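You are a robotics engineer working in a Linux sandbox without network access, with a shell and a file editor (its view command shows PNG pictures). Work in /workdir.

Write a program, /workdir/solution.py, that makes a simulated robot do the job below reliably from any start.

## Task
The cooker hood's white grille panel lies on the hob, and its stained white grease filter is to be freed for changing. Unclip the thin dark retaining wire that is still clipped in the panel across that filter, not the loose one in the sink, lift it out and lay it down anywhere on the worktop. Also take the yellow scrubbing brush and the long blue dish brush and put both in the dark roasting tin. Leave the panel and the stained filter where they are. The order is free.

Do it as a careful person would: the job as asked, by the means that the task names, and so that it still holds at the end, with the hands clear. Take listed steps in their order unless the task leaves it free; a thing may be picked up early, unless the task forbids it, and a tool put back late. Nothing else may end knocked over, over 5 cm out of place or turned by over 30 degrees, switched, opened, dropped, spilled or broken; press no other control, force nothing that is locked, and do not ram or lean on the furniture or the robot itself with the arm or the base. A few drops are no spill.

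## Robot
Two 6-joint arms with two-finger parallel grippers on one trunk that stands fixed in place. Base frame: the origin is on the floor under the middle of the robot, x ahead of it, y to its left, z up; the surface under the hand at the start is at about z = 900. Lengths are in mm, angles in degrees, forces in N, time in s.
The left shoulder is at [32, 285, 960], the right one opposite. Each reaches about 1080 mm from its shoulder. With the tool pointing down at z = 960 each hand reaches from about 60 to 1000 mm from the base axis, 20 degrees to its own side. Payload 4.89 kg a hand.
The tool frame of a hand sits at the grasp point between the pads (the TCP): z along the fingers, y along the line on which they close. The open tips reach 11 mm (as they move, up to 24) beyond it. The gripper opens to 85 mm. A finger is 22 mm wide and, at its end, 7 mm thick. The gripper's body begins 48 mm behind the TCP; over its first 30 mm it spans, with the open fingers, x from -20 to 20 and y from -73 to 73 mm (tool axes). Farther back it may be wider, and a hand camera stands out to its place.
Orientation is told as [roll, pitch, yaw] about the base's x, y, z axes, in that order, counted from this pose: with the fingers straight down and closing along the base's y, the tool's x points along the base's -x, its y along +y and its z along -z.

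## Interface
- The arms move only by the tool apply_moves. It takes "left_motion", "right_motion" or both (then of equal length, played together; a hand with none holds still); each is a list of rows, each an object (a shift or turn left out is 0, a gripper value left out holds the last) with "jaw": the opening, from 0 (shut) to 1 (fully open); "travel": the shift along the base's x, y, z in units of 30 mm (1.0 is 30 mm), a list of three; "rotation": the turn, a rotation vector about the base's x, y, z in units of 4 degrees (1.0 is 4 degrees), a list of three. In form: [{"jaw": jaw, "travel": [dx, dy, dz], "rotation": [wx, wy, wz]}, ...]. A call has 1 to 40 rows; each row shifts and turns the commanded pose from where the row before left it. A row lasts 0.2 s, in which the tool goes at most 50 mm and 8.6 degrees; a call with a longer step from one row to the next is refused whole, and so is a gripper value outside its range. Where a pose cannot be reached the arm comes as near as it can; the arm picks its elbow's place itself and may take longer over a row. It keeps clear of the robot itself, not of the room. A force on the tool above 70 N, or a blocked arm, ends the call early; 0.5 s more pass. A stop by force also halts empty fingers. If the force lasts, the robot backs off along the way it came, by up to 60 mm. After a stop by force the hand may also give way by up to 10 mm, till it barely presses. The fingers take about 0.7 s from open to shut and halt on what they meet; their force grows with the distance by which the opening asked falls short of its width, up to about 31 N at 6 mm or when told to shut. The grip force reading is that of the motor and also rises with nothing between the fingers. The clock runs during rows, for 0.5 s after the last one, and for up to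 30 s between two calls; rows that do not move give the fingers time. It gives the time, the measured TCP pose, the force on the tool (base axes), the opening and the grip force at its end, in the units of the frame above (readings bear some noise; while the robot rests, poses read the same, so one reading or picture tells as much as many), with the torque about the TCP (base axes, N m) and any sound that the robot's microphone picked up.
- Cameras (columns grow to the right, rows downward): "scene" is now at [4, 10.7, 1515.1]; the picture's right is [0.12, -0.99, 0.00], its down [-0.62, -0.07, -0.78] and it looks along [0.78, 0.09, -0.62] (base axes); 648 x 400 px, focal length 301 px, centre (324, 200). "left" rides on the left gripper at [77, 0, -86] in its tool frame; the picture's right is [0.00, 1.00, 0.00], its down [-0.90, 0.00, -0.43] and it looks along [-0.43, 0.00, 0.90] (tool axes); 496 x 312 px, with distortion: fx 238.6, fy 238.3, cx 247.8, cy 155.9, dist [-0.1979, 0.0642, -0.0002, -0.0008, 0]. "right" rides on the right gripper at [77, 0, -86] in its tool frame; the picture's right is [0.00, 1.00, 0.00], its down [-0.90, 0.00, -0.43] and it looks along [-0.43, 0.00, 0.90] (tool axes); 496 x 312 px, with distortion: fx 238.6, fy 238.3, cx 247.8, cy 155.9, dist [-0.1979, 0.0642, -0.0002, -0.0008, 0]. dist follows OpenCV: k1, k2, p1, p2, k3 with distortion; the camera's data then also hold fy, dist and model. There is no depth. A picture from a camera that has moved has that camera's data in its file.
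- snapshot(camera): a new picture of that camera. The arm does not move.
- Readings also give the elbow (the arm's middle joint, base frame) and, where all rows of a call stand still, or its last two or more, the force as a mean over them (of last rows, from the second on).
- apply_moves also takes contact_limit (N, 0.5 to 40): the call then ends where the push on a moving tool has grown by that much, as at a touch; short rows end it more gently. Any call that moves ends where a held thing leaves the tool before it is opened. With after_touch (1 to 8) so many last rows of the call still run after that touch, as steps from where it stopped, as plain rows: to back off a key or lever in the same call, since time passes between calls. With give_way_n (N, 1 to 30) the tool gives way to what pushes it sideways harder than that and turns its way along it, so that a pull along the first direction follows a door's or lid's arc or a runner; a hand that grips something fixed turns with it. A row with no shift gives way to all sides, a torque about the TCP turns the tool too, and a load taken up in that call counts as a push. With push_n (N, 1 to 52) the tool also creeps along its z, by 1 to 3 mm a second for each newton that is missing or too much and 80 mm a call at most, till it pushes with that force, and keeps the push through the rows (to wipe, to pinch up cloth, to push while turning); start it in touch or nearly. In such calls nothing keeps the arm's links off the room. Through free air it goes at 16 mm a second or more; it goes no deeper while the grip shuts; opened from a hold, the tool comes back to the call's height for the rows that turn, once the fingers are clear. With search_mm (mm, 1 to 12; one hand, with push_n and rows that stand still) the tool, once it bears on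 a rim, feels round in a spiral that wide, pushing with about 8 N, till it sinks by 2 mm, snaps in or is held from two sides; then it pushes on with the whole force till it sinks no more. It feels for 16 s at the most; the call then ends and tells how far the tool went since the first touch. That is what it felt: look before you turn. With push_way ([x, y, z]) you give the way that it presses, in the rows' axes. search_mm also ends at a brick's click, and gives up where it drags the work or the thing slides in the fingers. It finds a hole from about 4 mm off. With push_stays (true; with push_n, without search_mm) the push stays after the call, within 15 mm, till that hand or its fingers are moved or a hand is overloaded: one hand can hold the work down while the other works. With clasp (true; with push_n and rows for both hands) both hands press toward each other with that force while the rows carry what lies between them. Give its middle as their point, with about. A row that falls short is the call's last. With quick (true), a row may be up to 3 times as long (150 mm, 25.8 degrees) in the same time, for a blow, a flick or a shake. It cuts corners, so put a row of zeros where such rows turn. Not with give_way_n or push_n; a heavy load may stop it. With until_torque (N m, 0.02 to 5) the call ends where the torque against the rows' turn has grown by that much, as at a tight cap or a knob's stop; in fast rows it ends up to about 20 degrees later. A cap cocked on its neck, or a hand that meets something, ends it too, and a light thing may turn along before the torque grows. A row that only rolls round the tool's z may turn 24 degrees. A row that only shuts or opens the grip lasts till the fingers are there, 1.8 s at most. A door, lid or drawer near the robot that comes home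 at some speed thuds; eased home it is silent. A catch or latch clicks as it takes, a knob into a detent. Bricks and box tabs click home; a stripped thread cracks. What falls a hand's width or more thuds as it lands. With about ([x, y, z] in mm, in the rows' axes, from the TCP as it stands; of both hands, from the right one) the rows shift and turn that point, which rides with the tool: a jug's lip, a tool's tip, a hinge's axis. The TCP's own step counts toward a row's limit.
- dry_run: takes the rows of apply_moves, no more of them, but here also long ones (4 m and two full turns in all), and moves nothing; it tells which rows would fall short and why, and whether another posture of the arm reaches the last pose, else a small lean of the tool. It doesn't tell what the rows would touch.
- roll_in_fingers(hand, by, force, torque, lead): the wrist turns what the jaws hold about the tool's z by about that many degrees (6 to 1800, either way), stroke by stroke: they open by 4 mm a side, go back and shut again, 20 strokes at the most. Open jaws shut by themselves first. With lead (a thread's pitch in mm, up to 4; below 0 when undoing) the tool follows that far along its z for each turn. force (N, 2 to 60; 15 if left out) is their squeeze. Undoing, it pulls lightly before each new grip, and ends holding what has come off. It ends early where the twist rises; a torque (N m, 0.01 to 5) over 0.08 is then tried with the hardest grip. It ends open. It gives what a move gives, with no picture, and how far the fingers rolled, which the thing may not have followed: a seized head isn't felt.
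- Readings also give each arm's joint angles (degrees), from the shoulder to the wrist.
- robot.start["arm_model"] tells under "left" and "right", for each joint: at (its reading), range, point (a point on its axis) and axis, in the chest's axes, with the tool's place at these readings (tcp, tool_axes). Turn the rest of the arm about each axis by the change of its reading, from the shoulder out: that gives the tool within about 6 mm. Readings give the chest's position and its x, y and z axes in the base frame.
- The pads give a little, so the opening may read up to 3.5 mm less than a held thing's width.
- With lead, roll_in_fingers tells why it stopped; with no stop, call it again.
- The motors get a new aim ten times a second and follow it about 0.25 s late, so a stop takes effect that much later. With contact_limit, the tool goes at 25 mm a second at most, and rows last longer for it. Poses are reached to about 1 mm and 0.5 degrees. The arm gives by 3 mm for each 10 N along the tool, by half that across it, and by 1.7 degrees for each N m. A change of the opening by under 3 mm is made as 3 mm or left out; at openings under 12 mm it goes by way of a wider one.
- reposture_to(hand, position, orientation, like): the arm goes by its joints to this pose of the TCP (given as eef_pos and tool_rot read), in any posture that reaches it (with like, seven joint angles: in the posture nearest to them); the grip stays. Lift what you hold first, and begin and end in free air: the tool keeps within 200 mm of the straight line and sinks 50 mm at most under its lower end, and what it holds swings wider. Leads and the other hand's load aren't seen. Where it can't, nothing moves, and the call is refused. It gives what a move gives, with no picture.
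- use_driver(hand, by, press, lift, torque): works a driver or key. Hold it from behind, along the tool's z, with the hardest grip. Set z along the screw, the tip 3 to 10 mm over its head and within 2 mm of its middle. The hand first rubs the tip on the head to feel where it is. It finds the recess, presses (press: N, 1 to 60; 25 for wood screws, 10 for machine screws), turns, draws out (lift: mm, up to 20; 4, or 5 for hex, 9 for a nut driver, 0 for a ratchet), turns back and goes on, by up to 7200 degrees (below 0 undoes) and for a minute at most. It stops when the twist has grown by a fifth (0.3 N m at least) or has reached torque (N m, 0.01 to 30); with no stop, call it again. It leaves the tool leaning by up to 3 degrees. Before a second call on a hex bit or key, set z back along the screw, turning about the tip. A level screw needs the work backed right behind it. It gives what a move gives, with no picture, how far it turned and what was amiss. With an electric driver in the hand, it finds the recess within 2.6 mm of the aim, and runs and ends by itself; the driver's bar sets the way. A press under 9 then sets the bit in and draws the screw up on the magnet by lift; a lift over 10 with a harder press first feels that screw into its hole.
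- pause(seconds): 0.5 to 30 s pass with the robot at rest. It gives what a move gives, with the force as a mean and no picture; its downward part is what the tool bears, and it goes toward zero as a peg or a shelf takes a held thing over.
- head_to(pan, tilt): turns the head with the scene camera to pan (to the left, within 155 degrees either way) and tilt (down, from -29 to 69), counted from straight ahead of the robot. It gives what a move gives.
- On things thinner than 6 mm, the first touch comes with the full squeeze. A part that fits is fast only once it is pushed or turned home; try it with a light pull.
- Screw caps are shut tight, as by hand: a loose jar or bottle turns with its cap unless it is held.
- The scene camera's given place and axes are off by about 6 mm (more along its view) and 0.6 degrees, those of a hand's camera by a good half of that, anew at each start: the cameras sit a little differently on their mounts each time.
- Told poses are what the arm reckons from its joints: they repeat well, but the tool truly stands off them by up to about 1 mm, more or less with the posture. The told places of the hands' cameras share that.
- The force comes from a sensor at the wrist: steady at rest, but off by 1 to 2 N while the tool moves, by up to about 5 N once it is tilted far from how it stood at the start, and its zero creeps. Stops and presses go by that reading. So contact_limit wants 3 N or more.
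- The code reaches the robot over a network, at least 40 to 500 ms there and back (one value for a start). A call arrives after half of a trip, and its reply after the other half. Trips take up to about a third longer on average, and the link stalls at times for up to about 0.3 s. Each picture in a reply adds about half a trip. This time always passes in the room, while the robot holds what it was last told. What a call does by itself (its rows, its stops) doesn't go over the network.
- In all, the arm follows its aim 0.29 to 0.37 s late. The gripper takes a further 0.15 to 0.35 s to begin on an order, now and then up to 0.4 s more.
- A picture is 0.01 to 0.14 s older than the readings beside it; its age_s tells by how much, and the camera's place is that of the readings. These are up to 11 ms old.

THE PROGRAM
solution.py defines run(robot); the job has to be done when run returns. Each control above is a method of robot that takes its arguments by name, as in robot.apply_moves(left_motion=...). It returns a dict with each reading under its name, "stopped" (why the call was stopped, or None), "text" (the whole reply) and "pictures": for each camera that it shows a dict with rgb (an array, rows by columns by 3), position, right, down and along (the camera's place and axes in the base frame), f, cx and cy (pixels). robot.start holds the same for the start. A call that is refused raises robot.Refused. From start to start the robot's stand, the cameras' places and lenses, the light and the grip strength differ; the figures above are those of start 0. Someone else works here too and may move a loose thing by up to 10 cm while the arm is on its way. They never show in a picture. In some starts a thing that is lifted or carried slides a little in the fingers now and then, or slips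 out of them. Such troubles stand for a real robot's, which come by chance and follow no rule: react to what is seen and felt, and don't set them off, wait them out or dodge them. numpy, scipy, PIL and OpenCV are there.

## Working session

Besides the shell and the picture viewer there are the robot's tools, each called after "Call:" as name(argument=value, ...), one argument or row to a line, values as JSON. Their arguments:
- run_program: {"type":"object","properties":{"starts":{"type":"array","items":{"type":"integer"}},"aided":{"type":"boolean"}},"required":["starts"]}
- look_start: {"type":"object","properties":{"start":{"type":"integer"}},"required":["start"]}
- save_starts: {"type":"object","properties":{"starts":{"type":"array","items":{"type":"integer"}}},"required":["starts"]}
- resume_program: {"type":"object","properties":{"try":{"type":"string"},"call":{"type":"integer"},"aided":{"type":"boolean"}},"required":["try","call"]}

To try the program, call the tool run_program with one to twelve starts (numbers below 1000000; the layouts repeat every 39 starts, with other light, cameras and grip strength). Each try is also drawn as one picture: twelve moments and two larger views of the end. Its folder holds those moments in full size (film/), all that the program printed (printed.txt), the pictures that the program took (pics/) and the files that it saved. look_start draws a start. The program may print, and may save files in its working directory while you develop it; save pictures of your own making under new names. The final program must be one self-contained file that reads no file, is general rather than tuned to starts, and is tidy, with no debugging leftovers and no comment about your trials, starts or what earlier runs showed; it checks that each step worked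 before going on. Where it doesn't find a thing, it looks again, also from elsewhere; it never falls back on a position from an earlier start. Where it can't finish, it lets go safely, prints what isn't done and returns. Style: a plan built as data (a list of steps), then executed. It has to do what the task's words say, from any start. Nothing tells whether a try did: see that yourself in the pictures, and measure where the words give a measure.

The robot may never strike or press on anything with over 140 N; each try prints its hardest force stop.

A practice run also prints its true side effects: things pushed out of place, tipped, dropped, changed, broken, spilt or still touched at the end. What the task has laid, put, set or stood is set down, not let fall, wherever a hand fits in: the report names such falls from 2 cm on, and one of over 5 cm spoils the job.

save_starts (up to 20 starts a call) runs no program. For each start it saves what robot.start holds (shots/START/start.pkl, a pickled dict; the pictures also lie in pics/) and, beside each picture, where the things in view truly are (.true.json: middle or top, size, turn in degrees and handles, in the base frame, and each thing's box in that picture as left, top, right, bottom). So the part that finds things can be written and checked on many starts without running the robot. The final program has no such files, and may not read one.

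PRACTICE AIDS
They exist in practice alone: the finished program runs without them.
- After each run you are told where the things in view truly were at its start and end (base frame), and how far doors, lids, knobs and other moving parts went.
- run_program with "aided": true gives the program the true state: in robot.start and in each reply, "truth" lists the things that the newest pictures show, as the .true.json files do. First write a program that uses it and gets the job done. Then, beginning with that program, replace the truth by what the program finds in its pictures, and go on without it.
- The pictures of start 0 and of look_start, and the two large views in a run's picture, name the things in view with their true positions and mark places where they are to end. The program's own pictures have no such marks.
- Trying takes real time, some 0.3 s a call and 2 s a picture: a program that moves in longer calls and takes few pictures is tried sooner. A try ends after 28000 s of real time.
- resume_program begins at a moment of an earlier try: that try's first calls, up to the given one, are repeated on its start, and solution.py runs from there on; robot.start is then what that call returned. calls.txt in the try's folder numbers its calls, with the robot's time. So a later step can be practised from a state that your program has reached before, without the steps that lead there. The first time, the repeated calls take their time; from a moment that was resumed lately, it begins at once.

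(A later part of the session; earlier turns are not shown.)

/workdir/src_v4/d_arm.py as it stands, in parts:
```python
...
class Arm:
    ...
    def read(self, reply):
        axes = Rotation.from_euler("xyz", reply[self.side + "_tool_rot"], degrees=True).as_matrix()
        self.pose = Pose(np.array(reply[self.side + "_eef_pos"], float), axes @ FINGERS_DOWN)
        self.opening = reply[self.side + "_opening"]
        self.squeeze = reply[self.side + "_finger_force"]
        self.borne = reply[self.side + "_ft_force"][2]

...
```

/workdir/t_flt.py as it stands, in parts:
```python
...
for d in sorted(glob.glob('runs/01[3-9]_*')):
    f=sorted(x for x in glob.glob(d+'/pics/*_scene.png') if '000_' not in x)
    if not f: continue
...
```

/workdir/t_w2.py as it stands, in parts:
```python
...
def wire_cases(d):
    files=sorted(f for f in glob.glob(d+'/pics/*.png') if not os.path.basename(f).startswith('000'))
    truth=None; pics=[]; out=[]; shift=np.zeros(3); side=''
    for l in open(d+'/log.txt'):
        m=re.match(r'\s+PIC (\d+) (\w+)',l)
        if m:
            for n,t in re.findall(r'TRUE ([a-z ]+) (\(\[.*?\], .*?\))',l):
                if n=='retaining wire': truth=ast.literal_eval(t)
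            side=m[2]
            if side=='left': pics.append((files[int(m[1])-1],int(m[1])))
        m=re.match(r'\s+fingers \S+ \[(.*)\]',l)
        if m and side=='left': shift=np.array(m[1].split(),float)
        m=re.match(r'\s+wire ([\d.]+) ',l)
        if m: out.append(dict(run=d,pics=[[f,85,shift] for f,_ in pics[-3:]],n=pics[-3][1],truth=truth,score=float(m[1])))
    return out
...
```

```bash
cd /workdir && sed -n 860,1374p solution.py
```

```text
            return np.inf
        return (tightness(gap(balls, walls), 18) + tightness(gap(hand, np.vstack([walls, others])), 8)
                + min(tightness(gap(balls, others), 12), 150))

    lying = cheapest(options, penalty)
    return lying and tool.carried(pose, lying)


def choose_grip(arm, brush, pose, filter_middle, tin, others, failed):
    """A grip on a brush and the tool's axes for it, from which the brush can be set down in the tin.
    Grips that have failed are less welcome."""
    obstacles = np.vstack([tin_balls(tin), others])
    lengthwise = pose.axes[:, 0]
    options = []
    for grip in brush.grips:
        for lean in steps(0, 45, 3):
            for towards in arm.outward(pose.place) + (steps(-150, 180, 30) if lean else np.zeros(1)):
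                fingers = tool_axes(0, lean, towards)[:, 2]
                closing = unit(np.cross(fingers, lengthwise))
                skew = min(angle_between(closing, side * pose.axes @ grip.across) for side in (1, -1))
                for side in (1, -1) if skew <= grip.skew else ():
                    axes = np.column_stack([np.cross(side * closing, fingers), side * closing, fingers])
                    twist = abs(lean_and_twist(axes)[1])
                    cost = grip.cost + 15 * failed.count(grip) + lean + 8 * skew / grip.skew + 0.03 * twist
                    options.append((cost, (grip, axes)))
    placeable = {}

    def penalty(choice):
        grip, axes = choice
        tool = tool_on(brush, pose, filter_middle, grip, axes)
        shallow = tool.inward(pose.outward(grip.at))[2]
        if shallow > 25 or arm.slack(tool) < 12:
            return np.inf
        hand = sweep(tool, approach_opening(grip))
        cost = (tightness(gap(hand, obstacles), 8) + tightness(gap(hand, brush.balls(pose)), 4)
                + 2 * max(shallow - 10, 0) + max(12 - arm.slack(tool.shifted(-80 * axes[:, 2])), 0))
        key = (grip.across, *np.round(lean_and_twist(axes)[0] / 12), round(lean_and_twist(axes)[1] / 30))
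        if cost < np.inf and key not in placeable:
            placeable[key] = choose_place(arm, brush, tool, pose.seen_from(tool), tin, others) is not None
        return cost if cost < np.inf and placeable[key] else np.inf

    return cheapest(options, penalty)


def choose_rake(arm, brush, pose, filter_middle, obstacles):
    """The tool's poses before and after it draws a brush nearer over the filter with shut fingertips, or None."""
    outward = arm.outward(pose.place)
    away = unit(np.cross(UP, pose.axes[:, 0]))
    away *= np.sign(away @ level(outward))
    if ground_height(brush.middle(pose) - (RAKE_STROKE + 30) * away, filter_middle) == WORKTOP:
        return None
    options = []
    for lean in steps(0, 48, 3):
        for twist in heading_of(away) + np.array([-90, 0, 90]):
            axes = tool_axes((twist + 180) % 360 - 180, lean, outward)
            for behind in steps(20, 70, 5):
                tool = Pose(pose.outward(brush.grips[0].at) + behind * away - FINGER_TIP * axes[:, 2], axes)
                spare = height_to_spare(brush, pose, filter_middle, placed(gripper_balls(0), tool))
                start = tool.shifted(-spare * UP)
                options.append((lean + behind, (start, start.shifted(-(behind + RAKE_STROKE) * away))))

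    def penalty(stroke):
        start, end = stroke
        if min(arm.slack(start), arm.slack(start.shifted(-60 * start.axes[:, 2]))) < 12:
            return np.inf
        hand = np.vstack([sweep(between(start, end, share), 0) for share in steps(0, 1, 0.2)])
        return tightness(gap(sweep(start, 0), brush.balls(pose)), 8) + tightness(gap(hand, obstacles), 8)

    return cheapest(options, penalty)


def carrying_way(arm, brush, held, end, others):
    """Tool poses that carry a brush to above end, no higher than is needed."""
    start = arm.pose
    count = int(np.linalg.norm(end.place - start.place) / 35) + 4
    way = []
    for share in np.linspace(0, 1, count):
        tool = Pose(between(start, end, share).place, between(start, end, np.clip(1.6 * share - 0.4, 0, 1)).axes)
        raised = tool
        for _ in range(3):
            load = brush.balls(raised.bearing(held))
            lacking = WORKTOP + TIN_HEIGHT + 32 - (load[:, 2] - load[:, 3]).min()
            load = np.vstack([load, placed(gripper_balls(30), raised)])
            over = cdist(load[:, :2], others[:, :2]) < load[:, 3:] + others[:, 3] + 30
            below = (others[:, 2] + others[:, 3] + 26 - (load[:, 2:3] - load[:, 3:]))[over]
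            height = max(raised.place[2] + below.max(initial=lacking), tool.place[2] + 25)
            raised = arm.within_reach(Pose(np.r_[tool.place[:2], height], tool.axes))
        way.append((tool, raised.place[2]))
    heights = maximum_filter1d([height for _, height in way], 3)
    return [arm.within_reach(Pose(np.r_[tool.place[:2], height], tool.axes)) for (tool, _), height in zip(way, heights)]


def wire_outline(wire):
    """Points along both legs of the wire."""
    return wire.outward(level_grid(np.linspace(-0.5, 0.5, 9) * WIRE_LENGTH, [-WIRE_SPAN / 2, WIRE_SPAN / 2], 0))


def room_at(worktop, points):
    """How far points lie inside the bare worktop."""
    grid, room = worktop
    at = (points - grid[0, 0])[..., :2] / (grid[1, 1] - grid[0, 0])[:2]
    return map_coordinates(room, [at[..., 0], at[..., 1]], order=1)


def choose_pinch(arm, wire, obstacles):
    """The tool's pose with its fingertips round a leg of the wire, by choice the higher one."""
    options = []
    for leg in (1, -1):
        for along in steps(-130, 130, 5):
            for flip in (0, 180):
                twist = (heading_of(wire.axes[:, 0]) + flip + 180) % 360 - 180
                place = wire.outward([along, leg * WIRE_SPAN / 2, 0]) + FINGER_TIP * UP
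                below = max(WIRE_SPAN / 2 * -leg * wire.axes[2, 1] - 8, 0)
                options.append((abs(along) + 0.1 * abs(twist) + 3 * below, Pose(place, tool_axes(twist))))

    def penalty(tool):
        if arm.slack(tool.shifted(15 * UP)) < 8:
            return np.inf
        room = gap(sweep(tool, PINCH_OPENING), obstacles)
        return 3 * max(8 - arm.slack(tool.shifted(190 * UP)), 0) + tightness(room, 8)

    return cheapest(options, penalty)


def choose_spot(arm, held, worktop):
    """The tool's pose when the wire, which lies at held in the tool's frame, lies flat on bare worktop."""
    grid, room = worktop
    places = grid[::3, ::3][room[::3, ::3] > WIRE_SPAN / 2 + 12]
    side = unit(held.place * [0, 1, 0])
    options = []
    for twist in (-90, 0, 90):
        tool = Pose(FINGER_TIP * UP, tool_axes(twist))
        wire = Pose(tool.outward(held.place) * [1, 1, 0], tool.axes @ held.axes)
        margins = room_at(worktop, places[:, None, None] + wire_outline(wire) - wire.place).min(axis=(1, 2))
        inward = 10 - 10 * (tool.axes @ side)[0]
        options += [(np.linalg.norm(place - arm.base) / 10 + inward - min(margin, 60), tool.shifted(place - wire.place))
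                    for place, margin in zip(places, margins) if margin > 12]

    def penalty(tool):
        over_free_leg = tool.shifted(WIRE_SPAN * tool.axes @ side + 260 * UP)
        return 0 if min(arm.slack(tool), arm.slack(over_free_leg)) > 10 else np.inf

    return cheapest(options, penalty)


# ---------------------------------------------------------------- the job

class Job:
    """The robot, what it has seen of the kitchen, and the steps that the plan is made of."""

    def __init__(self, robot):
        self.robot = robot
        self.left, self.right = Arm(robot, "left"), Arm(robot, "right")
        self.head_error = np.zeros(3)
        self.filter = self.tin = self.wire = None
        self.worktops = []      # the bare worktop at each look for the wire
        self.wire_places = []   # where the wire may have got to, the likeliest first
        self.brushes = {}       # the poses of the brushes that lie somewhere
        self.views = {}         # the hand's views of them
        self.grip = None        # the grip chosen on a brush, with the tool's axes for it
        self.failed_grips = []
        self.held = None        # the pose of the thing in the hand, in the tool's frame
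        self.spot = None        # the tool's pose for the next pinch or setting down

    def hands_are_clear(self):
        return self.left.is_at_rest() and self.right.is_at_rest()

    def clear_hands(self):
        self.left.rest()
        self.right.rest()

    def recover(self):
        """Lets go safely. The brushes have to be found anew, and a wire that was held lies under the hand."""
        self.brushes.clear()
        if self.left.holding:
            self.wire_places.insert(0, np.r_[self.left.pose.place[:2], WORKTOP + HOB_HEIGHT] + [60, 0, 0])
        for arm in (self.left, self.right):
            with suppress(Setback, self.robot.Refused):
                arm.make_safe()

    def head_view(self):
        view = View(self.robot.snapshot(camera="scene")["pictures"]["scene"])
        view.camera = view.camera.shifted(-self.head_error)
        return view

    def overview(self):
        """A head view with both arms out of the way, by which the tin is followed too."""
        self.clear_hands()
        view = self.head_view()
        self.follow_tin(view)
        return view

    def follow_tin(self, view):
        """Brings the poses of the tin and of what lies in it up to date; tells whether it has moved."""
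        tin = find_tin(view, self.tin.place) or self.tin
        if tin.axes[:, 0] @ self.tin.axes[:, 0] < 0:
            tin = Pose(tin.place, turn(UP, 180) @ tin.axes)
        if np.linalg.norm(tin.place - self.tin.place) < 14 and angle_between(tin.axes[:, 0], self.tin.axes[:, 0]) < 7:
            return False
        for brush, pose in self.brushes.items():
            if lies_in_tin(brush, pose, self.tin):
                self.brushes[brush] = pose.carried(self.tin, tin)
        self.tin = tin
        return True

    def obstacles(self, but=None):
        """The balls of all brushes but one."""
        nowhere = np.zeros((1, 4))
        return np.vstack([nowhere] + [brush.balls(pose) for brush, pose in self.brushes.items() if brush is not but])

    # ---- getting one's bearings

    def has_bearings(self):
        return self.filter is not None and self.tin is not None

    def find_filter_and_tin(self):
        self.clear_hands()
        for pan, tilt in ((12, 42), (35, 42), (-15, 45)):
            self.robot.head_to(pan=pan, tilt=tilt)
            view = self.head_view()
            self.filter, self.tin = find_filter(view), find_tin(view)
            if self.has_bearings():
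                return
        raise Setback("the filter and the tin are not both in sight")

    def true_head_camera(self):
        """Measures the tin from close by, which tells by how much the head's camera is off."""
        before = self.tin
        view, = self.right.look_from([self.right.viewpoint(before.place + TIN_HEIGHT * UP, 380)])
        close = find_tin(view, before.place, 39)
        self.overview()
        if close and self.tin is before:
            self.head_error = before.place - close.place
            self.tin = close

    # ---- the brushes

    def search_brush(self, brush):
        """Yields rough places of a brush: from the head, then from the hand over each part of the work."""
        view = self.overview()
        yield spot_brush(brush, view, [self.filter, self.tin.place], 480)
        for place in (self.filter, self.tin.place, (self.filter + self.tin.place) / 2 - [100, 300, 0]):
            view, = self.right.look_from([self.right.viewpoint(place, 400)])
            yield spot_brush(brush, view, [place], 450)

    def locate_brush(self, brush):
        arm = self.right
        self.brushes.pop(brush, None)
        for near in self.search_brush(brush):
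            for turns in ((-45, 15), (-15, 35)) if near is not None else ():
                views = arm.look_from([arm.viewpoint(near, 320, arm.outward(near) + turned, 28) for turned in turns])
                pose = fit_brush(brush, views, self.filter, near)
                if pose:
                    self.brushes[brush], self.views[brush] = pose, views
                    return
                closer = spot_brush(brush, views[-1], [near], 250)
                near = near if closer is None else closer
        raise Setback(f"the {brush.name} is not to be seen")

    def is_in_tin(self, brush):
        self.locate_brush(brush)
        return lies_in_tin(brush, self.brushes[brush], self.tin)

    def is_off_other_brush(self, brush):
        if self.is_in_tin(brush):
            return True
        self.locate_other_brush(brush)
        return not lies_over(brush.balls(self.brushes[brush]), self.obstacles(brush))

    def locate_other_brush(self, brush):
        for other in BRUSHES:
            if other is not brush and other not in self.brushes:
                with suppress(Setback):
                    self.locate_brush(other)

    def follow_brush(self, brush):
        """Takes one more view and brings the brush's pose up to date; tells the tool's pose for the grip."""
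        self.views[brush].append(self.right.look())
        pose = self.brushes[brush]
        pose = fit_brush(brush, self.views[brush], self.filter, brush.middle(pose), pose)
        if not pose:
            raise Setback(f"the {brush.name} is no longer where it was")
        self.brushes[brush] = pose
        return tool_on(brush, pose, self.filter, *self.grip)

    def has_grip(self, brush):
        self.grip = choose_grip(self.right, brush, self.brushes[brush], self.filter, self.tin, self.obstacles(brush),
                                self.failed_grips)
        return self.grip is not None

    def find_grip(self, brush):
        """Chooses a grip. A brush that cannot be gripped where it lies is first drawn nearer."""
        if not self.has_grip(brush):
            self.rake_brush(brush)
            self.locate_brush(brush)
            if not self.has_grip(brush):
                raise Setback(f"there is no way to take hold of the {brush.name}")

    def rake_brush(self, brush):
        arm = self.right
        stroke = choose_rake(arm, brush, self.brushes[brush], self.filter,
                             np.vstack([self.obstacles(brush), tin_balls(self.tin)]))
        if not stroke:
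            raise Setback(f"the {brush.name} is out of reach")
        start, end = stroke
        arm.travel(start.shifted(-60 * start.axes[:, 2]), 0)
        if not arm.move(start.shifted(8 * UP), start.shifted(-8 * UP), step=(4, 1), feel=3.5):
            raise Setback(f"the fingers met nothing behind the {brush.name}")
        arm.settle(arm.pose.shifted(3 * UP))
        arm.move(arm.pose.shifted(end.place - start.place), step=5, feel=8)
        arm.move(arm.pose.shifted(0.1 * (start.place - end.place)), step=5)
        arm.let_go()

    def reach_for_brush(self, brush):
        """Brings the open fingers round the brush; where it lies flat, to just above what it lies on."""
        arm = self.right
        tool = tool_on(brush, self.brushes[brush], self.filter, *self.grip)
        arm.travel(arm.within_reach(tool.shifted(-80 * tool.axes[:, 2])), approach_opening(self.grip[0]))
        tool = self.follow_brush(brush)
        fingers = tool.axes[:, 2]
        shallow = tool.inward(self.brushes[brush].outward(self.grip[0].at))[2]
        deepest = tool.shifted(np.clip(shallow - 12, 0, 8) * fingers)
        arm.move(tool.shifted(-60 * fingers), step=15)
        if arm.move(tool.shifted(-14 * fingers), tool, deepest, step=(4, 1.5, 0.8), feel=3.5):
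            arm.settle(arm.pose.shifted(1.8 * UP))

    def grip_brush(self, brush):
        arm, grip = self.right, self.grip[0]
        if np.linalg.norm(self.follow_brush(brush).place - arm.pose.place) < 15:
            arm.grip()
            if -11 < arm.opening - grip.width < 9:
                self.held = self.brushes.pop(brush).seen_from(arm.pose)
                return
        self.failed_grips.append(grip)
        arm.let_go()
        raise Setback(f"the fingers did not close on the {brush.name}")

    def carry_brush(self, brush):
        """Brings the brush over its place in the tin, and follows the tin if that is moved meanwhile."""
        arm = self.right
        self.follow_tin(self.head_view())
        for _ in range(3):
            self.spot = choose_place(arm, brush, arm.pose, self.held, self.tin, self.obstacles())
            if not self.spot:
                raise Setback("there is no place for it in the tin")
            way = carrying_way(arm, brush, self.held, self.spot, self.obstacles())
            arm.move(*way, step=[12] + [24] * (len(way) - 1))
            if not self.follow_tin(self.head_view()):
                return

    def set_brush_down(self, brush):
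        arm = self.right
        for _ in range(3):
            above, end = arm.pose, self.spot
            touched = arm.move(end.shifted(25 * UP), end.shifted(-22 * UP), step=(5, 2.5), feel=4.5)
            if not self.follow_tin(self.head_view()) and touched and arm.pose.place[2] < end.place[2] + 35:
                arm.let_go()
                return
            arm.move(above, step=12)
            self.carry_brush(brush)
        raise Setback("it does not come down on the tin's floor")

    # ---- the wire

    def locate_wire(self):
        """Looks from place to place, over the filter and the worktop beside it, till the wire shows clearly."""
        arm = self.left
        view = self.overview()
        self.worktops.append(bare_worktop(view, self.tin))
        on_filter = self.filter + [[0, 110, 0], [0, -110, 0]]
        beside_filter = self.filter + [[-60, 430, -25], [-220, 330, -25], [-220, 600, -50], [-350, 700, -50]]
        best = (0.4, None)
        for near in [*self.wire_places, *on_filter, *beside_filter]:
            first = arm.viewpoint(near, 250)
            poses = [first.shifted(shift) for shift in ([-15, 0, 0], [-60, 80, -10], [-100, -60, -25])]
            views = arm.look_from([arm.within_reach(pose) for pose in poses])
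            best = max(best, find_wire(views, near), key=lambda found: found[0])
            if best[0] > 0.55:
                break
        self.wire = best[1]
        if not self.wire:
            raise Setback("the wire is not to be seen")
        self.wire_places = [self.wire.place]

    def wire_is_on_worktop(self):
        self.locate_wire()
        outline = wire_outline(self.wire)
        room = np.max([room_at(worktop, outline) for worktop in self.worktops], axis=0)
        return outline[..., 2].mean() < WORKTOP + 15 and np.ptp(outline[..., 2]) < 30 and (room > 0).mean() > 0.8

    def reach_for_wire(self):
        """Brings the fingertips close over a leg of the wire and centres them on it."""
        arm = self.left
        tool = choose_pinch(arm, self.wire, np.vstack([self.obstacles(), tin_balls(self.tin)]))
        if not tool:
            raise Setback("the wire is out of reach")
        arm.travel(arm.within_reach(tool.shifted(70 * UP)), PINCH_OPENING)
        if arm.move(tool.shifted(18 * UP), step=5, feel=4):
            raise Setback("something is in the way of the fingers")
        along = self.wire.axes[:, 0] * np.sign(self.wire.axes[:, 0] @ tool.axes[:, 0])
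        for _ in range(4):
            leg = tool.place - FINGER_TIP * UP + np.array([[0], [80]]) * along
            leg, clear = trim_line([arm.look()], leg, 9, 0.25)
            if clear < 0.45:
                raise Setback("the wire is not under the fingers")
            along = unit(leg[1] - leg[0])
            tool = Pose(leg[0] + FINGER_TIP * UP, tool_axes(heading_of(-along)))
            miss = tool.inward(arm.pose.place)[1]
            if abs(miss) < 0.7:
                break
            arm.move(tool.shifted(15 * UP), step=4)
        self.spot = tool

    def feel_wire(self):
        """Takes the wire's height by touching it with shut fingers, which spares the soft filter under it.
        A loose wire with air under it gives way unfelt, and is pinched deeper."""
        arm, tool = self.left, self.spot
        arm.set_opening(0)
        arm.move(tool.shifted(9 * UP), tool.shifted(-10 * UP), step=(2, 0.6), feel=3.5)
        self.spot = Pose(np.r_[tool.place[:2], arm.pose.place[2] - PINCH_DEPTH], tool.axes)

    def pinch_wire(self):
        arm, tool = self.left, self.spot
        for _ in range(4):
            if arm.opening < 1.0:
                arm.move(tool.shifted((PINCH_DEPTH + 3) * UP))
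            arm.holding = False
            arm.set_opening(PINCH_OPENING)
            arm.settle(tool)
            arm.grip()
            if arm.holding and arm.squeeze > 14:
                break
            if not arm.holding:
                tool = tool.shifted(-0.5 * UP)
        if not arm.holding or arm.opening > 4:
            arm.let_go()
            raise Setback("the fingers did not close on the wire")
        self.held = self.wire.seen_from(arm.pose)

    def unclip_wire(self):
        arm, start = self.left, self.left.pose
        self.spot = choose_spot(arm, self.held, self.worktops[-1])
        if not self.spot:
            raise Setback("there is no bare worktop for the wire")
        if arm.move(start.shifted(14 * UP), step=1.5, feel=25):
            raise Setback("the wire does not come loose")
        tops = [start.shifted(190 * UP - back * level(arm.outward(start.place))) for back in steps(0, 150, 5)]
        arm.move(next((top for top in tops if arm.slack(top) > 6), tops[-1]), step=12)

    def lay_wire(self):
        """Carries the hanging wire over, stands its free leg on the worktop and tips it down flat."""
        arm, end = self.left, self.spot
        side = end.axes[:, 1] * np.sign(self.held.place[1])
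        arc = [end.shifted(WIRE_SPAN * ((1 - np.cos(a)) * side + np.sin(a) * UP))
               for a in np.radians([84, 70, 56, 42, 28, 14, 4])]
        height = max(arm.pose.place[2] + 25, WORKTOP + 285)
        drawn_back = arm.pose.shifted(-75 * level(arm.outward(arm.pose.place)) + (height - arm.pose.place[2]) * UP)
        over = arc[0].shifted((height - arc[0].place[2]) * UP)
        arm.move(drawn_back, over, arc[0].shifted(10 * UP), step=(15, 20, 14))
        arm.move(*arc, step=12)
        if not arm.move(end.shifted(-8 * UP), step=2, feel=3.5):
            raise Setback("the wire met no worktop")
        self.wire_places.insert(0, end.outward(self.held.place))
        arm.let_go()


# ---------------------------------------------------------------- the plan

@dataclass(frozen=True)
class Task:
    goal: str
    is_done: Callable
    steps: tuple
    things: tuple = ()


BRUSH_STEPS = (Job.locate_other_brush, Job.find_grip, Job.reach_for_brush, Job.grip_brush, Job.carry_brush,
               Job.set_brush_down)
WIRE_STEPS = (Job.reach_for_wire, Job.feel_wire, Job.pinch_wire, Job.unclip_wire, Job.lay_wire)

BEARINGS = Task("find the filter and the tin", Job.has_bearings, (Job.find_filter_and_tin, Job.true_head_camera))
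STOW_UPPER_BRUSH = Task("put the dish brush in the tin", Job.is_off_other_brush, BRUSH_STEPS, (DISH_BRUSH,))
STOW_SCRUBBING_BRUSH = Task("put the scrubbing brush in the tin", Job.is_in_tin, BRUSH_STEPS, (SCRUBBING_BRUSH,))
STOW_DISH_BRUSH = Task("put the dish brush in the tin", Job.is_in_tin, BRUSH_STEPS, (DISH_BRUSH,))
REMOVE_WIRE = Task("unclip the wire and lay it on the worktop", Job.wire_is_on_worktop, WIRE_STEPS)
CLEAR_HANDS = Task("take the hands clear", Job.hands_are_clear, (Job.clear_hands,))

# The dish brush goes first if it lies across the other one. A task that is already done is only checked.
PLAN = [BEARINGS, STOW_UPPER_BRUSH, STOW_SCRUBBING_BRUSH, STOW_DISH_BRUSH, REMOVE_WIRE, CLEAR_HANDS]
ATTEMPTS = 8


def carry_out(job, task):
    """Works at a task till a fresh look shows it done; tells whether that came about."""
    for attempt in range(ATTEMPTS + 1):
        try:
            if task.is_done(job, *task.things):
                return True
            for step in task.steps if attempt < ATTEMPTS else ():
                step(job, *task.things)
        except (Setback, ValueError, job.robot.Refused) as setback:
            print(f"{task.goal}: {setback}")
            job.recover()
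    return False


def run(robot):
    job = Job(robot)
    done = {task.goal: False for task in PLAN}
    for task in PLAN:
        done[task.goal] = carry_out(job, task)
        if not job.has_bearings():
            break
    undone = [goal for goal in done if not done[goal]]
    print("Not done: " + "; ".join(undone) if undone else "Done.")
```

```bash
cd /workdir && python3 - <<'E'
import cv2,numpy as np,glob,os
ds=sorted(glob.glob('runs/029_start*'))+sorted(glob.glob('runs/030_start*'))
tiles=[]
for d in ds:
    fs=sorted(glob.glob(d+'/pics/*_scene.png'))
    names=[os.path.basename(f)[:3] for f in fs]
    # scene pictures: 0 start,1 bearings,2,3,4 overviews,5 before carry,6 after carry,7 set down,8 overview
    pick=[fs[6],fs[8]]
    row=[]
    for f in pick:
        im=cv2.imread(f)[90:300,220:480]
        im=cv2.resize(im,None,fx=0.95,fy=0.95,interpolation=cv2.INTER_AREA)
        cv2.putText(im,d.split('start')[1]+' '+os.path.basename(f)[:3],(3,12),0,0.45,(0,0,255),1)
        row.append(im)
    tiles.append(np.hstack(row))
H,W=tiles[0].shape[:2]
o=np.zeros((8*H,3*W,3),np.uint8)
for n,i in enumerate(tiles): o[n//3*H:(n//3+1)*H,n%3*W:(n%3+1)*W]=i
cv2.imwrite('v/a.png',o)
E
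```

```text
(no output)
```

View /workdir/v/a.png

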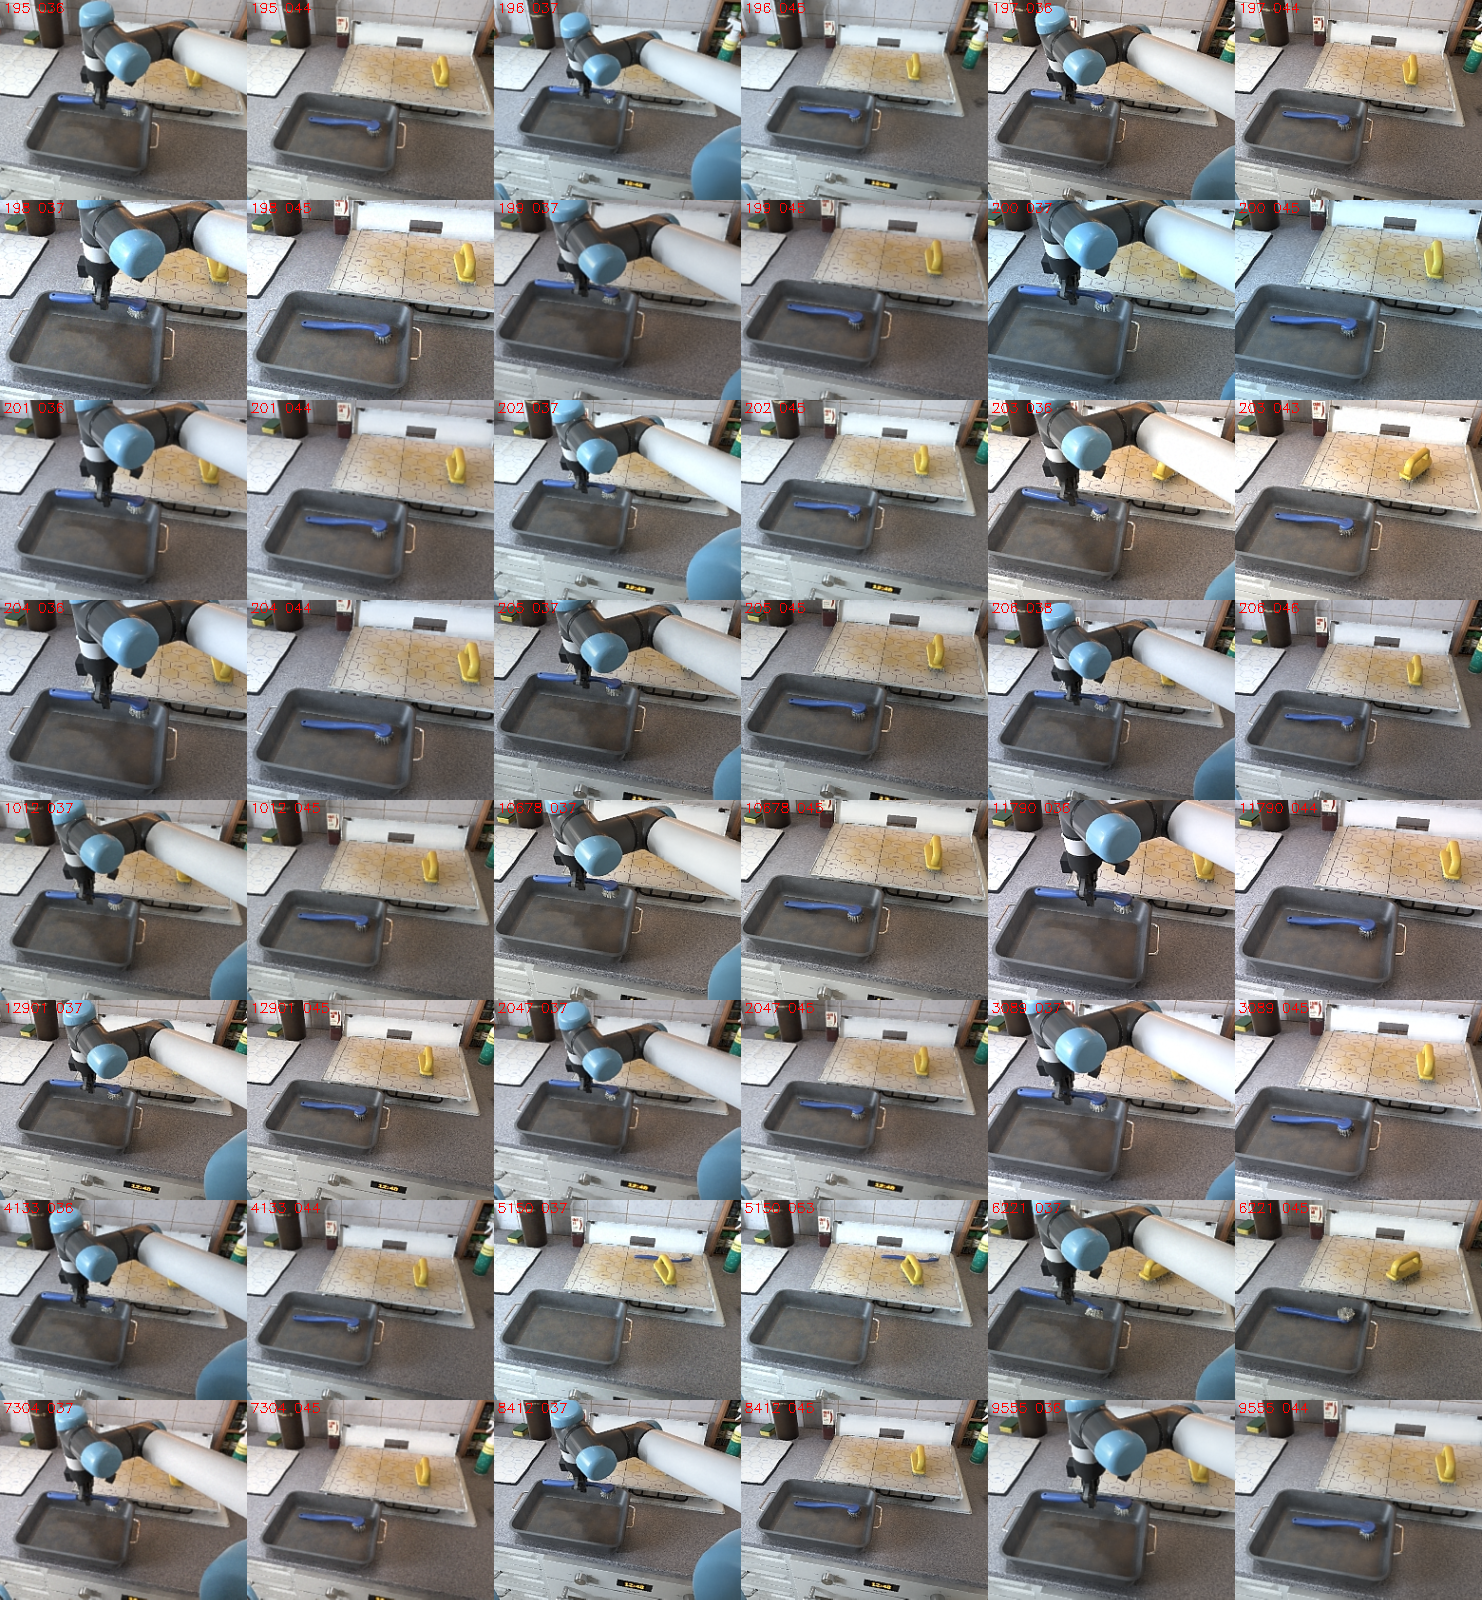

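```bash
cd /workdir && ls runs | sed 's/_start.*//' | sort | uniq -c | tr '\n' ';'; echo; ls; sed -n 1,30p runs/028_start112/printed.txt | cut -c1-200; cat mk_final.sh; cat mk.sh
```

```text
      1 002;      1 004;      1 005;      1 006;      1 007;      1 008;      2 009;      2 010;      1 011;      8 012;      1 013;      1 014;      3 015;      1 016;      1 017;      8 018;      8 019;      1 020;      1 021;      9 022;      6 023;      1 024;     12 025;      6 026;      6 027;     12 028;     12 029;     12 030;
aid1.py
base.py
cam.py
cases.py
crop.py
dev.py
e1.py
ed.py
feat.py
final_v1.py
hull.py
hull2.py
lg.sh
mk.sh
mk_final.sh
mk_test.py
mont.py
picn.py
pics
runs
scen.py
shape.py
sheet.py
shots
sm.sh
solution.py
src
src_v1
src_v2
src_v3
src_v4
start0
t_all.py
t_br.py
t_cal.py
t_cal2.py
t_col.py
t_deep.py
t_f.py
t_far.py
t_far2.py
t_fit.py
t_flt.py
t_in.py
t_mask.py
t_one.py
t_pl.py
t_rough.py
t_sp.py
t_tin.py
t_tin2.py
t_w.py
t_w2.py
t_w3.py
t_w4.py
t_wt.py
t_y.py
t_z.py
tab.py
tab.txt
v
Done. cpu 20
#!/bin/bash
cd /workdir && cat src/[a-y]_*.py | grep -vE "^\s+(note|trace)\(" > solution.py && python3 -c "import ast;ast.parse(open('solution.py').read())" && wc -l solution.py && awk 'length>120{print FILENAME": "FNR": "length}' solution.py; python3 -m pyflakes solution.py 2>&1 | head
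#!/bin/bash
cd /workdir; cat src/[a-z]_*.py > solution.py; python3 -c "import ast;ast.parse(open('solution.py').read())"; wc -l solution.py
```

```bash
cd /workdir && ls src && cat src/z_*.py | head -90; ls runs/028_start112 runs/025_start100; head -c 1500 runs/028_start112/log.txt 2>/dev/null
```

```text
a_geo.py
b_brush.py
c_wire.py
d_arm.py
e_plan.py
f_job.py
z_debug.py


np.set_printoptions(precision=1, suppress=True, linewidth=200)
LOG = []
def note(*a):
    LOG.append('   ' + ' '.join(str(round(float(x), 2)) if isinstance(x, (float, np.floating)) else str(x) for x in a))
def trace(arm, r, options):
    h = arm.side
    extra = [l for l in r['text'].split('\n') if l.startswith('heard')]
    lean, twist = lean_and_twist(arm.pose.axes)
    LOG.append(f"{h[0]} t{r['time_s']} {arm.pose.place} l{lean[:2]} tw{twist:.0f} F{np.array(r[h+'_ft_force'])} o{arm.opening} {arm.squeeze} {options or ''} {(r['stopped'] or '')[:70]} {extra or ''}")
_run = run
def run(robot):
    import builtins, traceback, time
    said = []; seen = {}
    globals()['print'] = lambda *a: (said.append(' '.join(map(str, a))), note('PRINT', *a))
    snap = robot.snapshot
    class Proxy:
        def __getattr__(self, k): return getattr(robot, k)
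        def snapshot(self, camera):
            r = snap(camera=camera); Proxy.n += 1
            T = r.get('truth') or []
            T = T['things'] if isinstance(T, dict) else T
            new = []
            for t in T:
                k = (t['centre'], t.get('yaw'), t.get('tilt'))
                if t['name'] in ('retaining wire', 'dish brush', 'scrubbing brush', 'roasting tin') and seen.get(t['name']) != k:
                    seen[t['name']] = k; new.append(f"TRUE {t['name']} {k}")
            note('PIC', Proxy.n, camera, *new); return r
    Proxy.n = 0
    t = time.process_time()
    try: _run(Proxy())
    except Exception: said.append(traceback.format_exc()); note(said[-1])
    open('log.txt', 'w').write('\n'.join(LOG) + '\n')
    builtins.print('\n'.join(said), 'cpu', round(time.process_time() - t))
runs/025_start100:
calls.txt
film
film.png
log.txt
pics
printed.txt
solution.py

runs/028_start112:
calls.txt
film
film.png
log.txt
pics
printed.txt
solution.py
   STEP find_filter_and_tin
l t2.9 [ 289.8  469.  1320.6] l[-0.2 -0.1] tw-0 F[ 0.2 -0.5 -0.6] o85.2 0.0   
r t4.9 [ 330.  -339.5 1320. ] l[ 0.1 -0.2] tw0 F[ 0.7  0.4 -0.7] o85.2 0.0   
   PIC 1 scene
   tin score 0.79 [509. 215. 900.]
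   STEP true_head_camera
r t11.7 [ 434.7  215.1 1239.2] l[ -0.3 -11.6] tw0 F[ 0.   0.5 -0.9] o85.2 0.0   
   PIC 2 right
   fingers 0.43 [0.5 2.  1. ]
   tin score 0.79 [503. 194. 900.]
r t16.6 [ 329.5 -339.4 1319.8] l[ 0.4 -0.3] tw0 F[ 0.5  0.  -0.4] o85.2 0.2   
   PIC 3 scene
   tin score 0.85 [507. 216. 900.]
   head error [ 6. 21.  0.]
   PIC 4 scene
   tin score 0.84 [501. 195. 900.]
r t22.4 [ 848.3 -141.2 1179.2] l[-12.8 -21.4] tw-30 F[-0.7  0.1 -1.7] o85.2 0.0   
   PIC 5 right
   fingers 0.51 [0.  2.  0.8]
r t26.1 [ 867.9 -227.2 1186.9] l[  9.4 -16.6] tw30 F[-0.2  0.5 -1.6] o85.2 0.2   
   PIC 6 right
   fingers 0.53 [0.  2.  1.2]
   fit dish brush 0.19 [ 914.  -172.   991.1] [ 3.5 -7.8 87.5] 954.66
r t31.4 [ 329.1 -338.9 1320.1] l[ 0.3 -0.3] tw0 F[ 0.4  0.2 -0.8] o85.2 0.1   
   PIC 7 scene
   tin score 0.84 [501. 195. 900.]
r t36.6 [ 787.   -97.8 1190.8] l[ -6.6 -14. ] tw-24 F[-0.4  0.2 -1.4] o85.2 0.1   
   PIC 8 right
   fingers 0.4 [-0.3  2.   1.3]
r t40.3 [ 792.6 -159.8 1191.7] l[  9.6 -13.1] tw36 F[ 0.1  0.5 -0.9] o85.2 0.1   
   PIC 9 right
   fingers 0.53 [0.  2.  1.2]
   fit scrubbing brush 0.17 [ 832.8 -119.7  992.6] [ 0.6 -0.2  0.5] 950.23
   STEP locate_other_brush
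   STEP find_grip
   STEP reach_for_brush
   grip (-18, 0, 
```

```bash
cd /workdir && python3 - <<'E'
import cv2,numpy as np,glob,os,re,json
tiles=[]
for d in sorted(glob.glob('runs/028_start*'))+sorted(glob.glob('runs/025_start*'))+sorted(glob.glob('runs/022_start*'))+sorted(glob.glob('runs/019_start*')):
    if not os.path.exists(d+'/log.txt'): continue
    L=open(d+'/log.txt').read().split('\n')
    fs=sorted(f for f in glob.glob(d+'/pics/*.png') if not os.path.basename(f).startswith('000'))
    last=None;got=[]
    for l in L:
        m=re.match(r'\s+PIC (\d+) scene',l)
        if m: last=int(m.group(1))
        if 'STEP set_brush_down' in l and last: got.append(last)
    for n in got[:2]:
        if n-1>=len(fs): continue
        f=fs[n-1]
        if 'scene' not in f: continue
        im=cv2.imread(f)[130:260,240:400]
        cv2.putText(im,d[5:8]+' '+d.split('start')[1],(3,12),0,0.4,(0,0,255),1)
        tiles.append(im)
print(len(tiles))
H,W=tiles[0].shape[:2]
c=10
o=np.zeros((-(-len(tiles)//c)*H,c*W,3),np.uint8)
for n,i in enumerate(tiles): o[n//c*H:(n//c+1)*H,n%c*W:(n%c+1)*W]=i
cv2.imwrite('v/a.png',o)
E
grep -A8 -m1 "STEP carry_brush" runs/028_start112/log.txt | cut -c1-200; grep -h -B3 "slipped" runs/02[2-8]*/log.txt | grep "^r t" | grep -i "left the\|o0\.\|o-0" | cut -c1-170
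```

```text
80
   STEP carry_brush
   PIC 12 scene
   tin score 0.85 [501. 195. 900.]
   place [557.6 174.6 931.4] [ -5.1 -10.1   0. ] 89.24 [1084, 1085, 1085, 1096, 1098, 1098, 1098, 1097, 1095, 1094, 1045, 1031, 1030, 1028, 1027, 1026, 1024, 1024]
r t65.4 [ 588.3  141.8 1024.3] l[ -4.9 -10.4] tw89 F[ 0.1  0.  -1.7] o17.6 28.5   
r t67.1 [ 556.9  173.2 1023.5] l[ -4.9 -10.4] tw89 F[ 0.1 -0.3 -1.9] o17.6 28.8   
   PIC 13 scene
   tin score 0.65 [501. 192. 900.]
   STEP set_brush_down
r t50.1 [ 967.3 -184.3 1073.4] l[  6.  -21.4] tw85 F[-0.2  1.4 -0.7] o0.0 22.7  stopped in row 6 (right hand): the held thing left the tool; the comma 
r t157.2 [ 886.5  -74.8 1034.5] l[  6.4 -20.5] tw83 F[0.3 0.7 0. ] o0.0 22.2  stopped in row 14 (right hand): the held thing left the tool; the comm 
r t116.8 [ 764.7  -67.4 1070.5] l[-0.5 -3.1] tw-0 F[ 0.3 -0.2  0. ] o0.0 22.7  stopped in row 10 (right hand): the held thing left the tool; the comm 
r t155.9 [ 667.6   21.9 1113.7] l[-0.3 -0.1] tw-21 F[-0.2  0.2 -0.2] o0.0 20.8  stopped in row 16 (right hand): the held thing left the tool; the comm 
r t51.5 [ 965.  -183.3 1086.5] l[  5.8 -21. ] tw85 F[-0.1  1.  -0.3] o0.0 30.7  stopped in row 8 (right hand): the held thing left the tool; the comma 
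r t212.3 [ 906.  -143.8 1026.3] l[ -2.6 -11.2] tw-45 F[ 0.1  0.6 -0.3] o0.0 29.8  stopped in row 8 (right hand): the held thing left the tool; the comma 
r t133.0 [ 791.6  -45.6 1071. ] l[ 3.  -8.5] tw0 F[ 0.4  0.1 -0.1] o0.0 30.9  stopped in row 13 (right hand): the held thing left the tool; the comm 
r t134.7 [ 778.1  -75.6 1072.6] l[-0.7 -3. ] tw0 F[ 0.5  0.  -0.4] o0.0 22.4  stopped in row 10 (right hand): the held thing left the tool; the comm 
r t54.5 [ 964.4 -184.  1066.9] l[  5.2 -20. ] tw85 F[-0.9  0.2 -0.8] o0.0 19.7  stopped in row 7 (right hand): the held thing left the tool; the comma 
r t115.0 [ 713.5  -23.4 1070.9] l[ 1.1 -2.4] tw9 F[-0.2  0.4  0.8] o0.0 34.3  stopped in row 16 (right hand): the held thing left the tool; the comm 
r t117.8 [ 866.1 -109.3 1071.1] l[ 3.1 -8.5] tw0 F[ 0.6 -0.4  1.4] o0.0 22.1  stopped in row 6 (right hand): the held thing left the tool; the comma 
```

View /workdir/v/a.png

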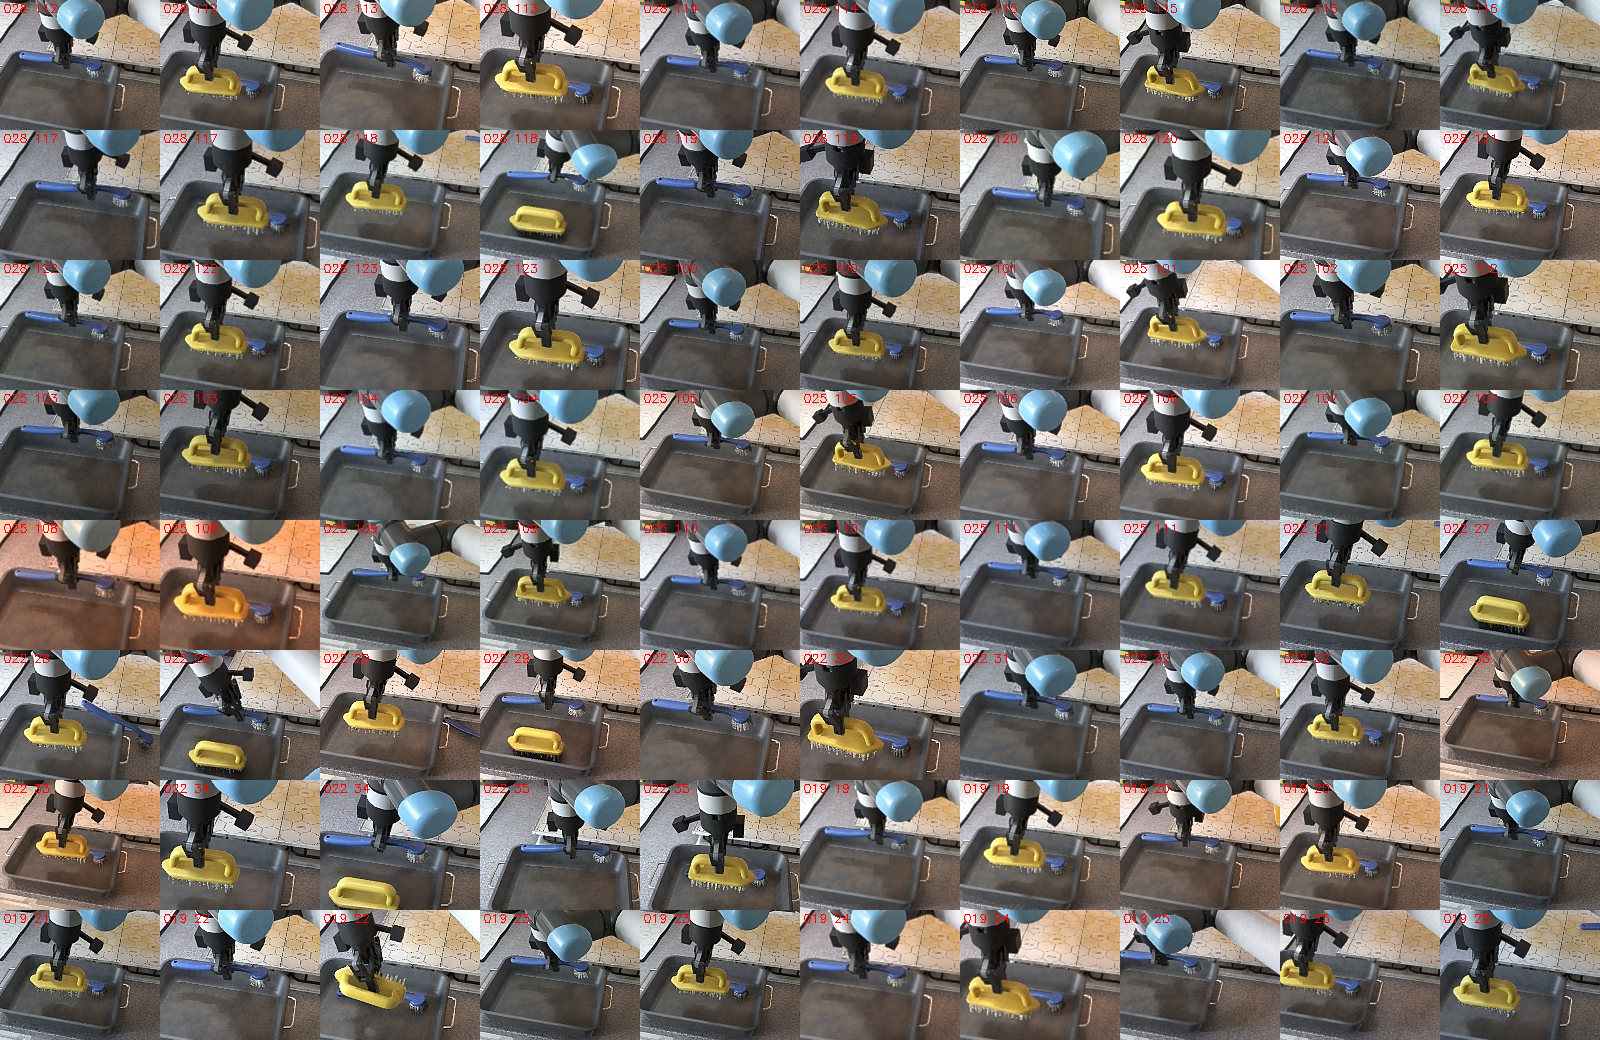

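```bash
cd /workdir && ./mk.sh
```

```text
1424 solution.py
```

Call:
run_program(
  starts=[6221,203],
  aided=true,
)

```text
start 6221: the program ran to its end; ended at 232 s after 105 calls; force stops 0; side effects: none; picture: runs/031_start6221/film.png
truly, at the start (base frame, mm): hood grille panel middle [882.0, 0.0, 998.0], turned -90.0 degrees; scrubbing brush middle [837.0, -120.0, 991.0], turned 0.0 degrees; roasting tin middle [505.0, 200.0, 932.0], turned -90.0 degrees; dish brush middle [917.0, -167.0, 990.0], turned -92.0 degrees; front left knob middle [715.0, -262.0, 920.0], turned to 0.0 degrees (shut 0.0, open 170.0); oven temperature dial middle [347.0, -198.0, 806.0], turned to 0.0 degrees (shut 0.0, open 260.0)
truly, at the end (base frame, mm): hood grille panel middle [882.0, -1.0, 998.0], turned -90.0 degrees; scrubbing brush middle [458.0, 198.0, 946.0], turned -90.0 degrees; roasting tin middle [505.0, 200.0, 932.0], turned -90.0 degrees; dish brush middle [554.0, 198.0, 924.0], turned -97.0 degrees
truly, parts that move: front left knob turns from 0 (shut) to 170 (open) degrees: 0 at the start, 0 to 0 on the way, 0 at the end; oven temperature dial turns from 0 (shut) to 260 (open) degrees: 0 at the start, 0 to 0 on the way, 0 at the end; left slide bolt slides from 0 (shut) to 12 (open) mm: 0 at the start, 0 to 0 on the way, 0 at the end; spray trigger turns from 0 (shut) to 20 (open) degrees: -0 at the start, -0 to -0 on the way, -0 at the end; back left knob turns from 0 (shut) to 170 (open) degrees: 0 at the start, 0 to 0 on the way, 0 at the end; back right knob turns from 0 (shut) to 170 (open) degrees: 0 at the start, 0 to 0 on the way, 0 at the end; front right knob turns from 0 (shut) to 170 (open) degrees: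 0 at the start, 0 to 0 on the way, 0 at the end; oven mode dial turns from 0 (shut) to 270 (open) degrees: 0 at the start, 0 to 0 on the way, 0 at the end
Done. cpu 21

start 203: the program ran to its end; ended at 229 s after 103 calls; force stops 0; side effects: none; picture: runs/031_start203/film.png
truly, at the start (base frame, mm): hood grille panel middle [882.0, 0.0, 998.0], turned -90.0 degrees; scrubbing brush middle [837.0, -120.0, 991.0], turned 0.0 degrees; roasting tin middle [505.0, 200.0, 932.0], turned -90.0 degrees; dish brush middle [917.0, -167.0, 990.0], turned -92.0 degrees; oven mode dial middle [347.0, 142.0, 806.0], turned to 0.0 degrees (shut 0.0, open 270.0); retaining wire middle [861.0, 147.0, 954.0], turned -90.0 degrees; front left knob middle [715.0, -262.0, 920.0], turned to 0.0 degrees (shut 0.0, open 170.0); oven temperature dial middle [347.0, -198.0, 806.0], turned to 0.0 degrees (shut 0.0, open 260.0)
truly, at the end (base frame, mm): hood grille panel middle [882.0, 1.0, 998.0], turned -90.0 degrees; scrubbing brush middle [458.0, 199.0, 946.0], turned 90.0 degrees; roasting tin middle [505.0, 200.0, 932.0], turned -90.0 degrees; dish brush middle [561.0, 194.0, 924.0], turned -91.0 degrees
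truly, parts that move: oven mode dial turns from 0 (shut) to 270 (open) degrees: 0 at the start, 0 to 0 on the way, 0 at the end; front left knob turns from 0 (shut) to 170 (open) degrees: 0 at the start, 0 to 0 on the way, 0 at the end; oven temperature dial turns from 0 (shut) to 260 (open) degrees: 0 at the start, 0 to 0 on the way, 0 at the end; left slide bolt slides from 0 (shut) to 12 (open) mm: 0 at the start, 0 to 0 on the way, -0 at the end; spray trigger turns from 0 (shut) to 20 (open) degrees: -0 at the start, -0 to -0 on the way, -0 at the end; back left knob turns from 0 (shut) to 170 (open) degrees: 0 at the start, 0 to 0 on the way, 0 at the end; back right knob turns from 0 (shut) to 170 (open) degrees: 0 at the start, 0 to 0 on the way, 0 at the end; front right knob turns from 0 (shut) to 170 (open) degrees: 0 at the start, 0 to 0 on the way, 0 at the end
Done. cpu 20
```

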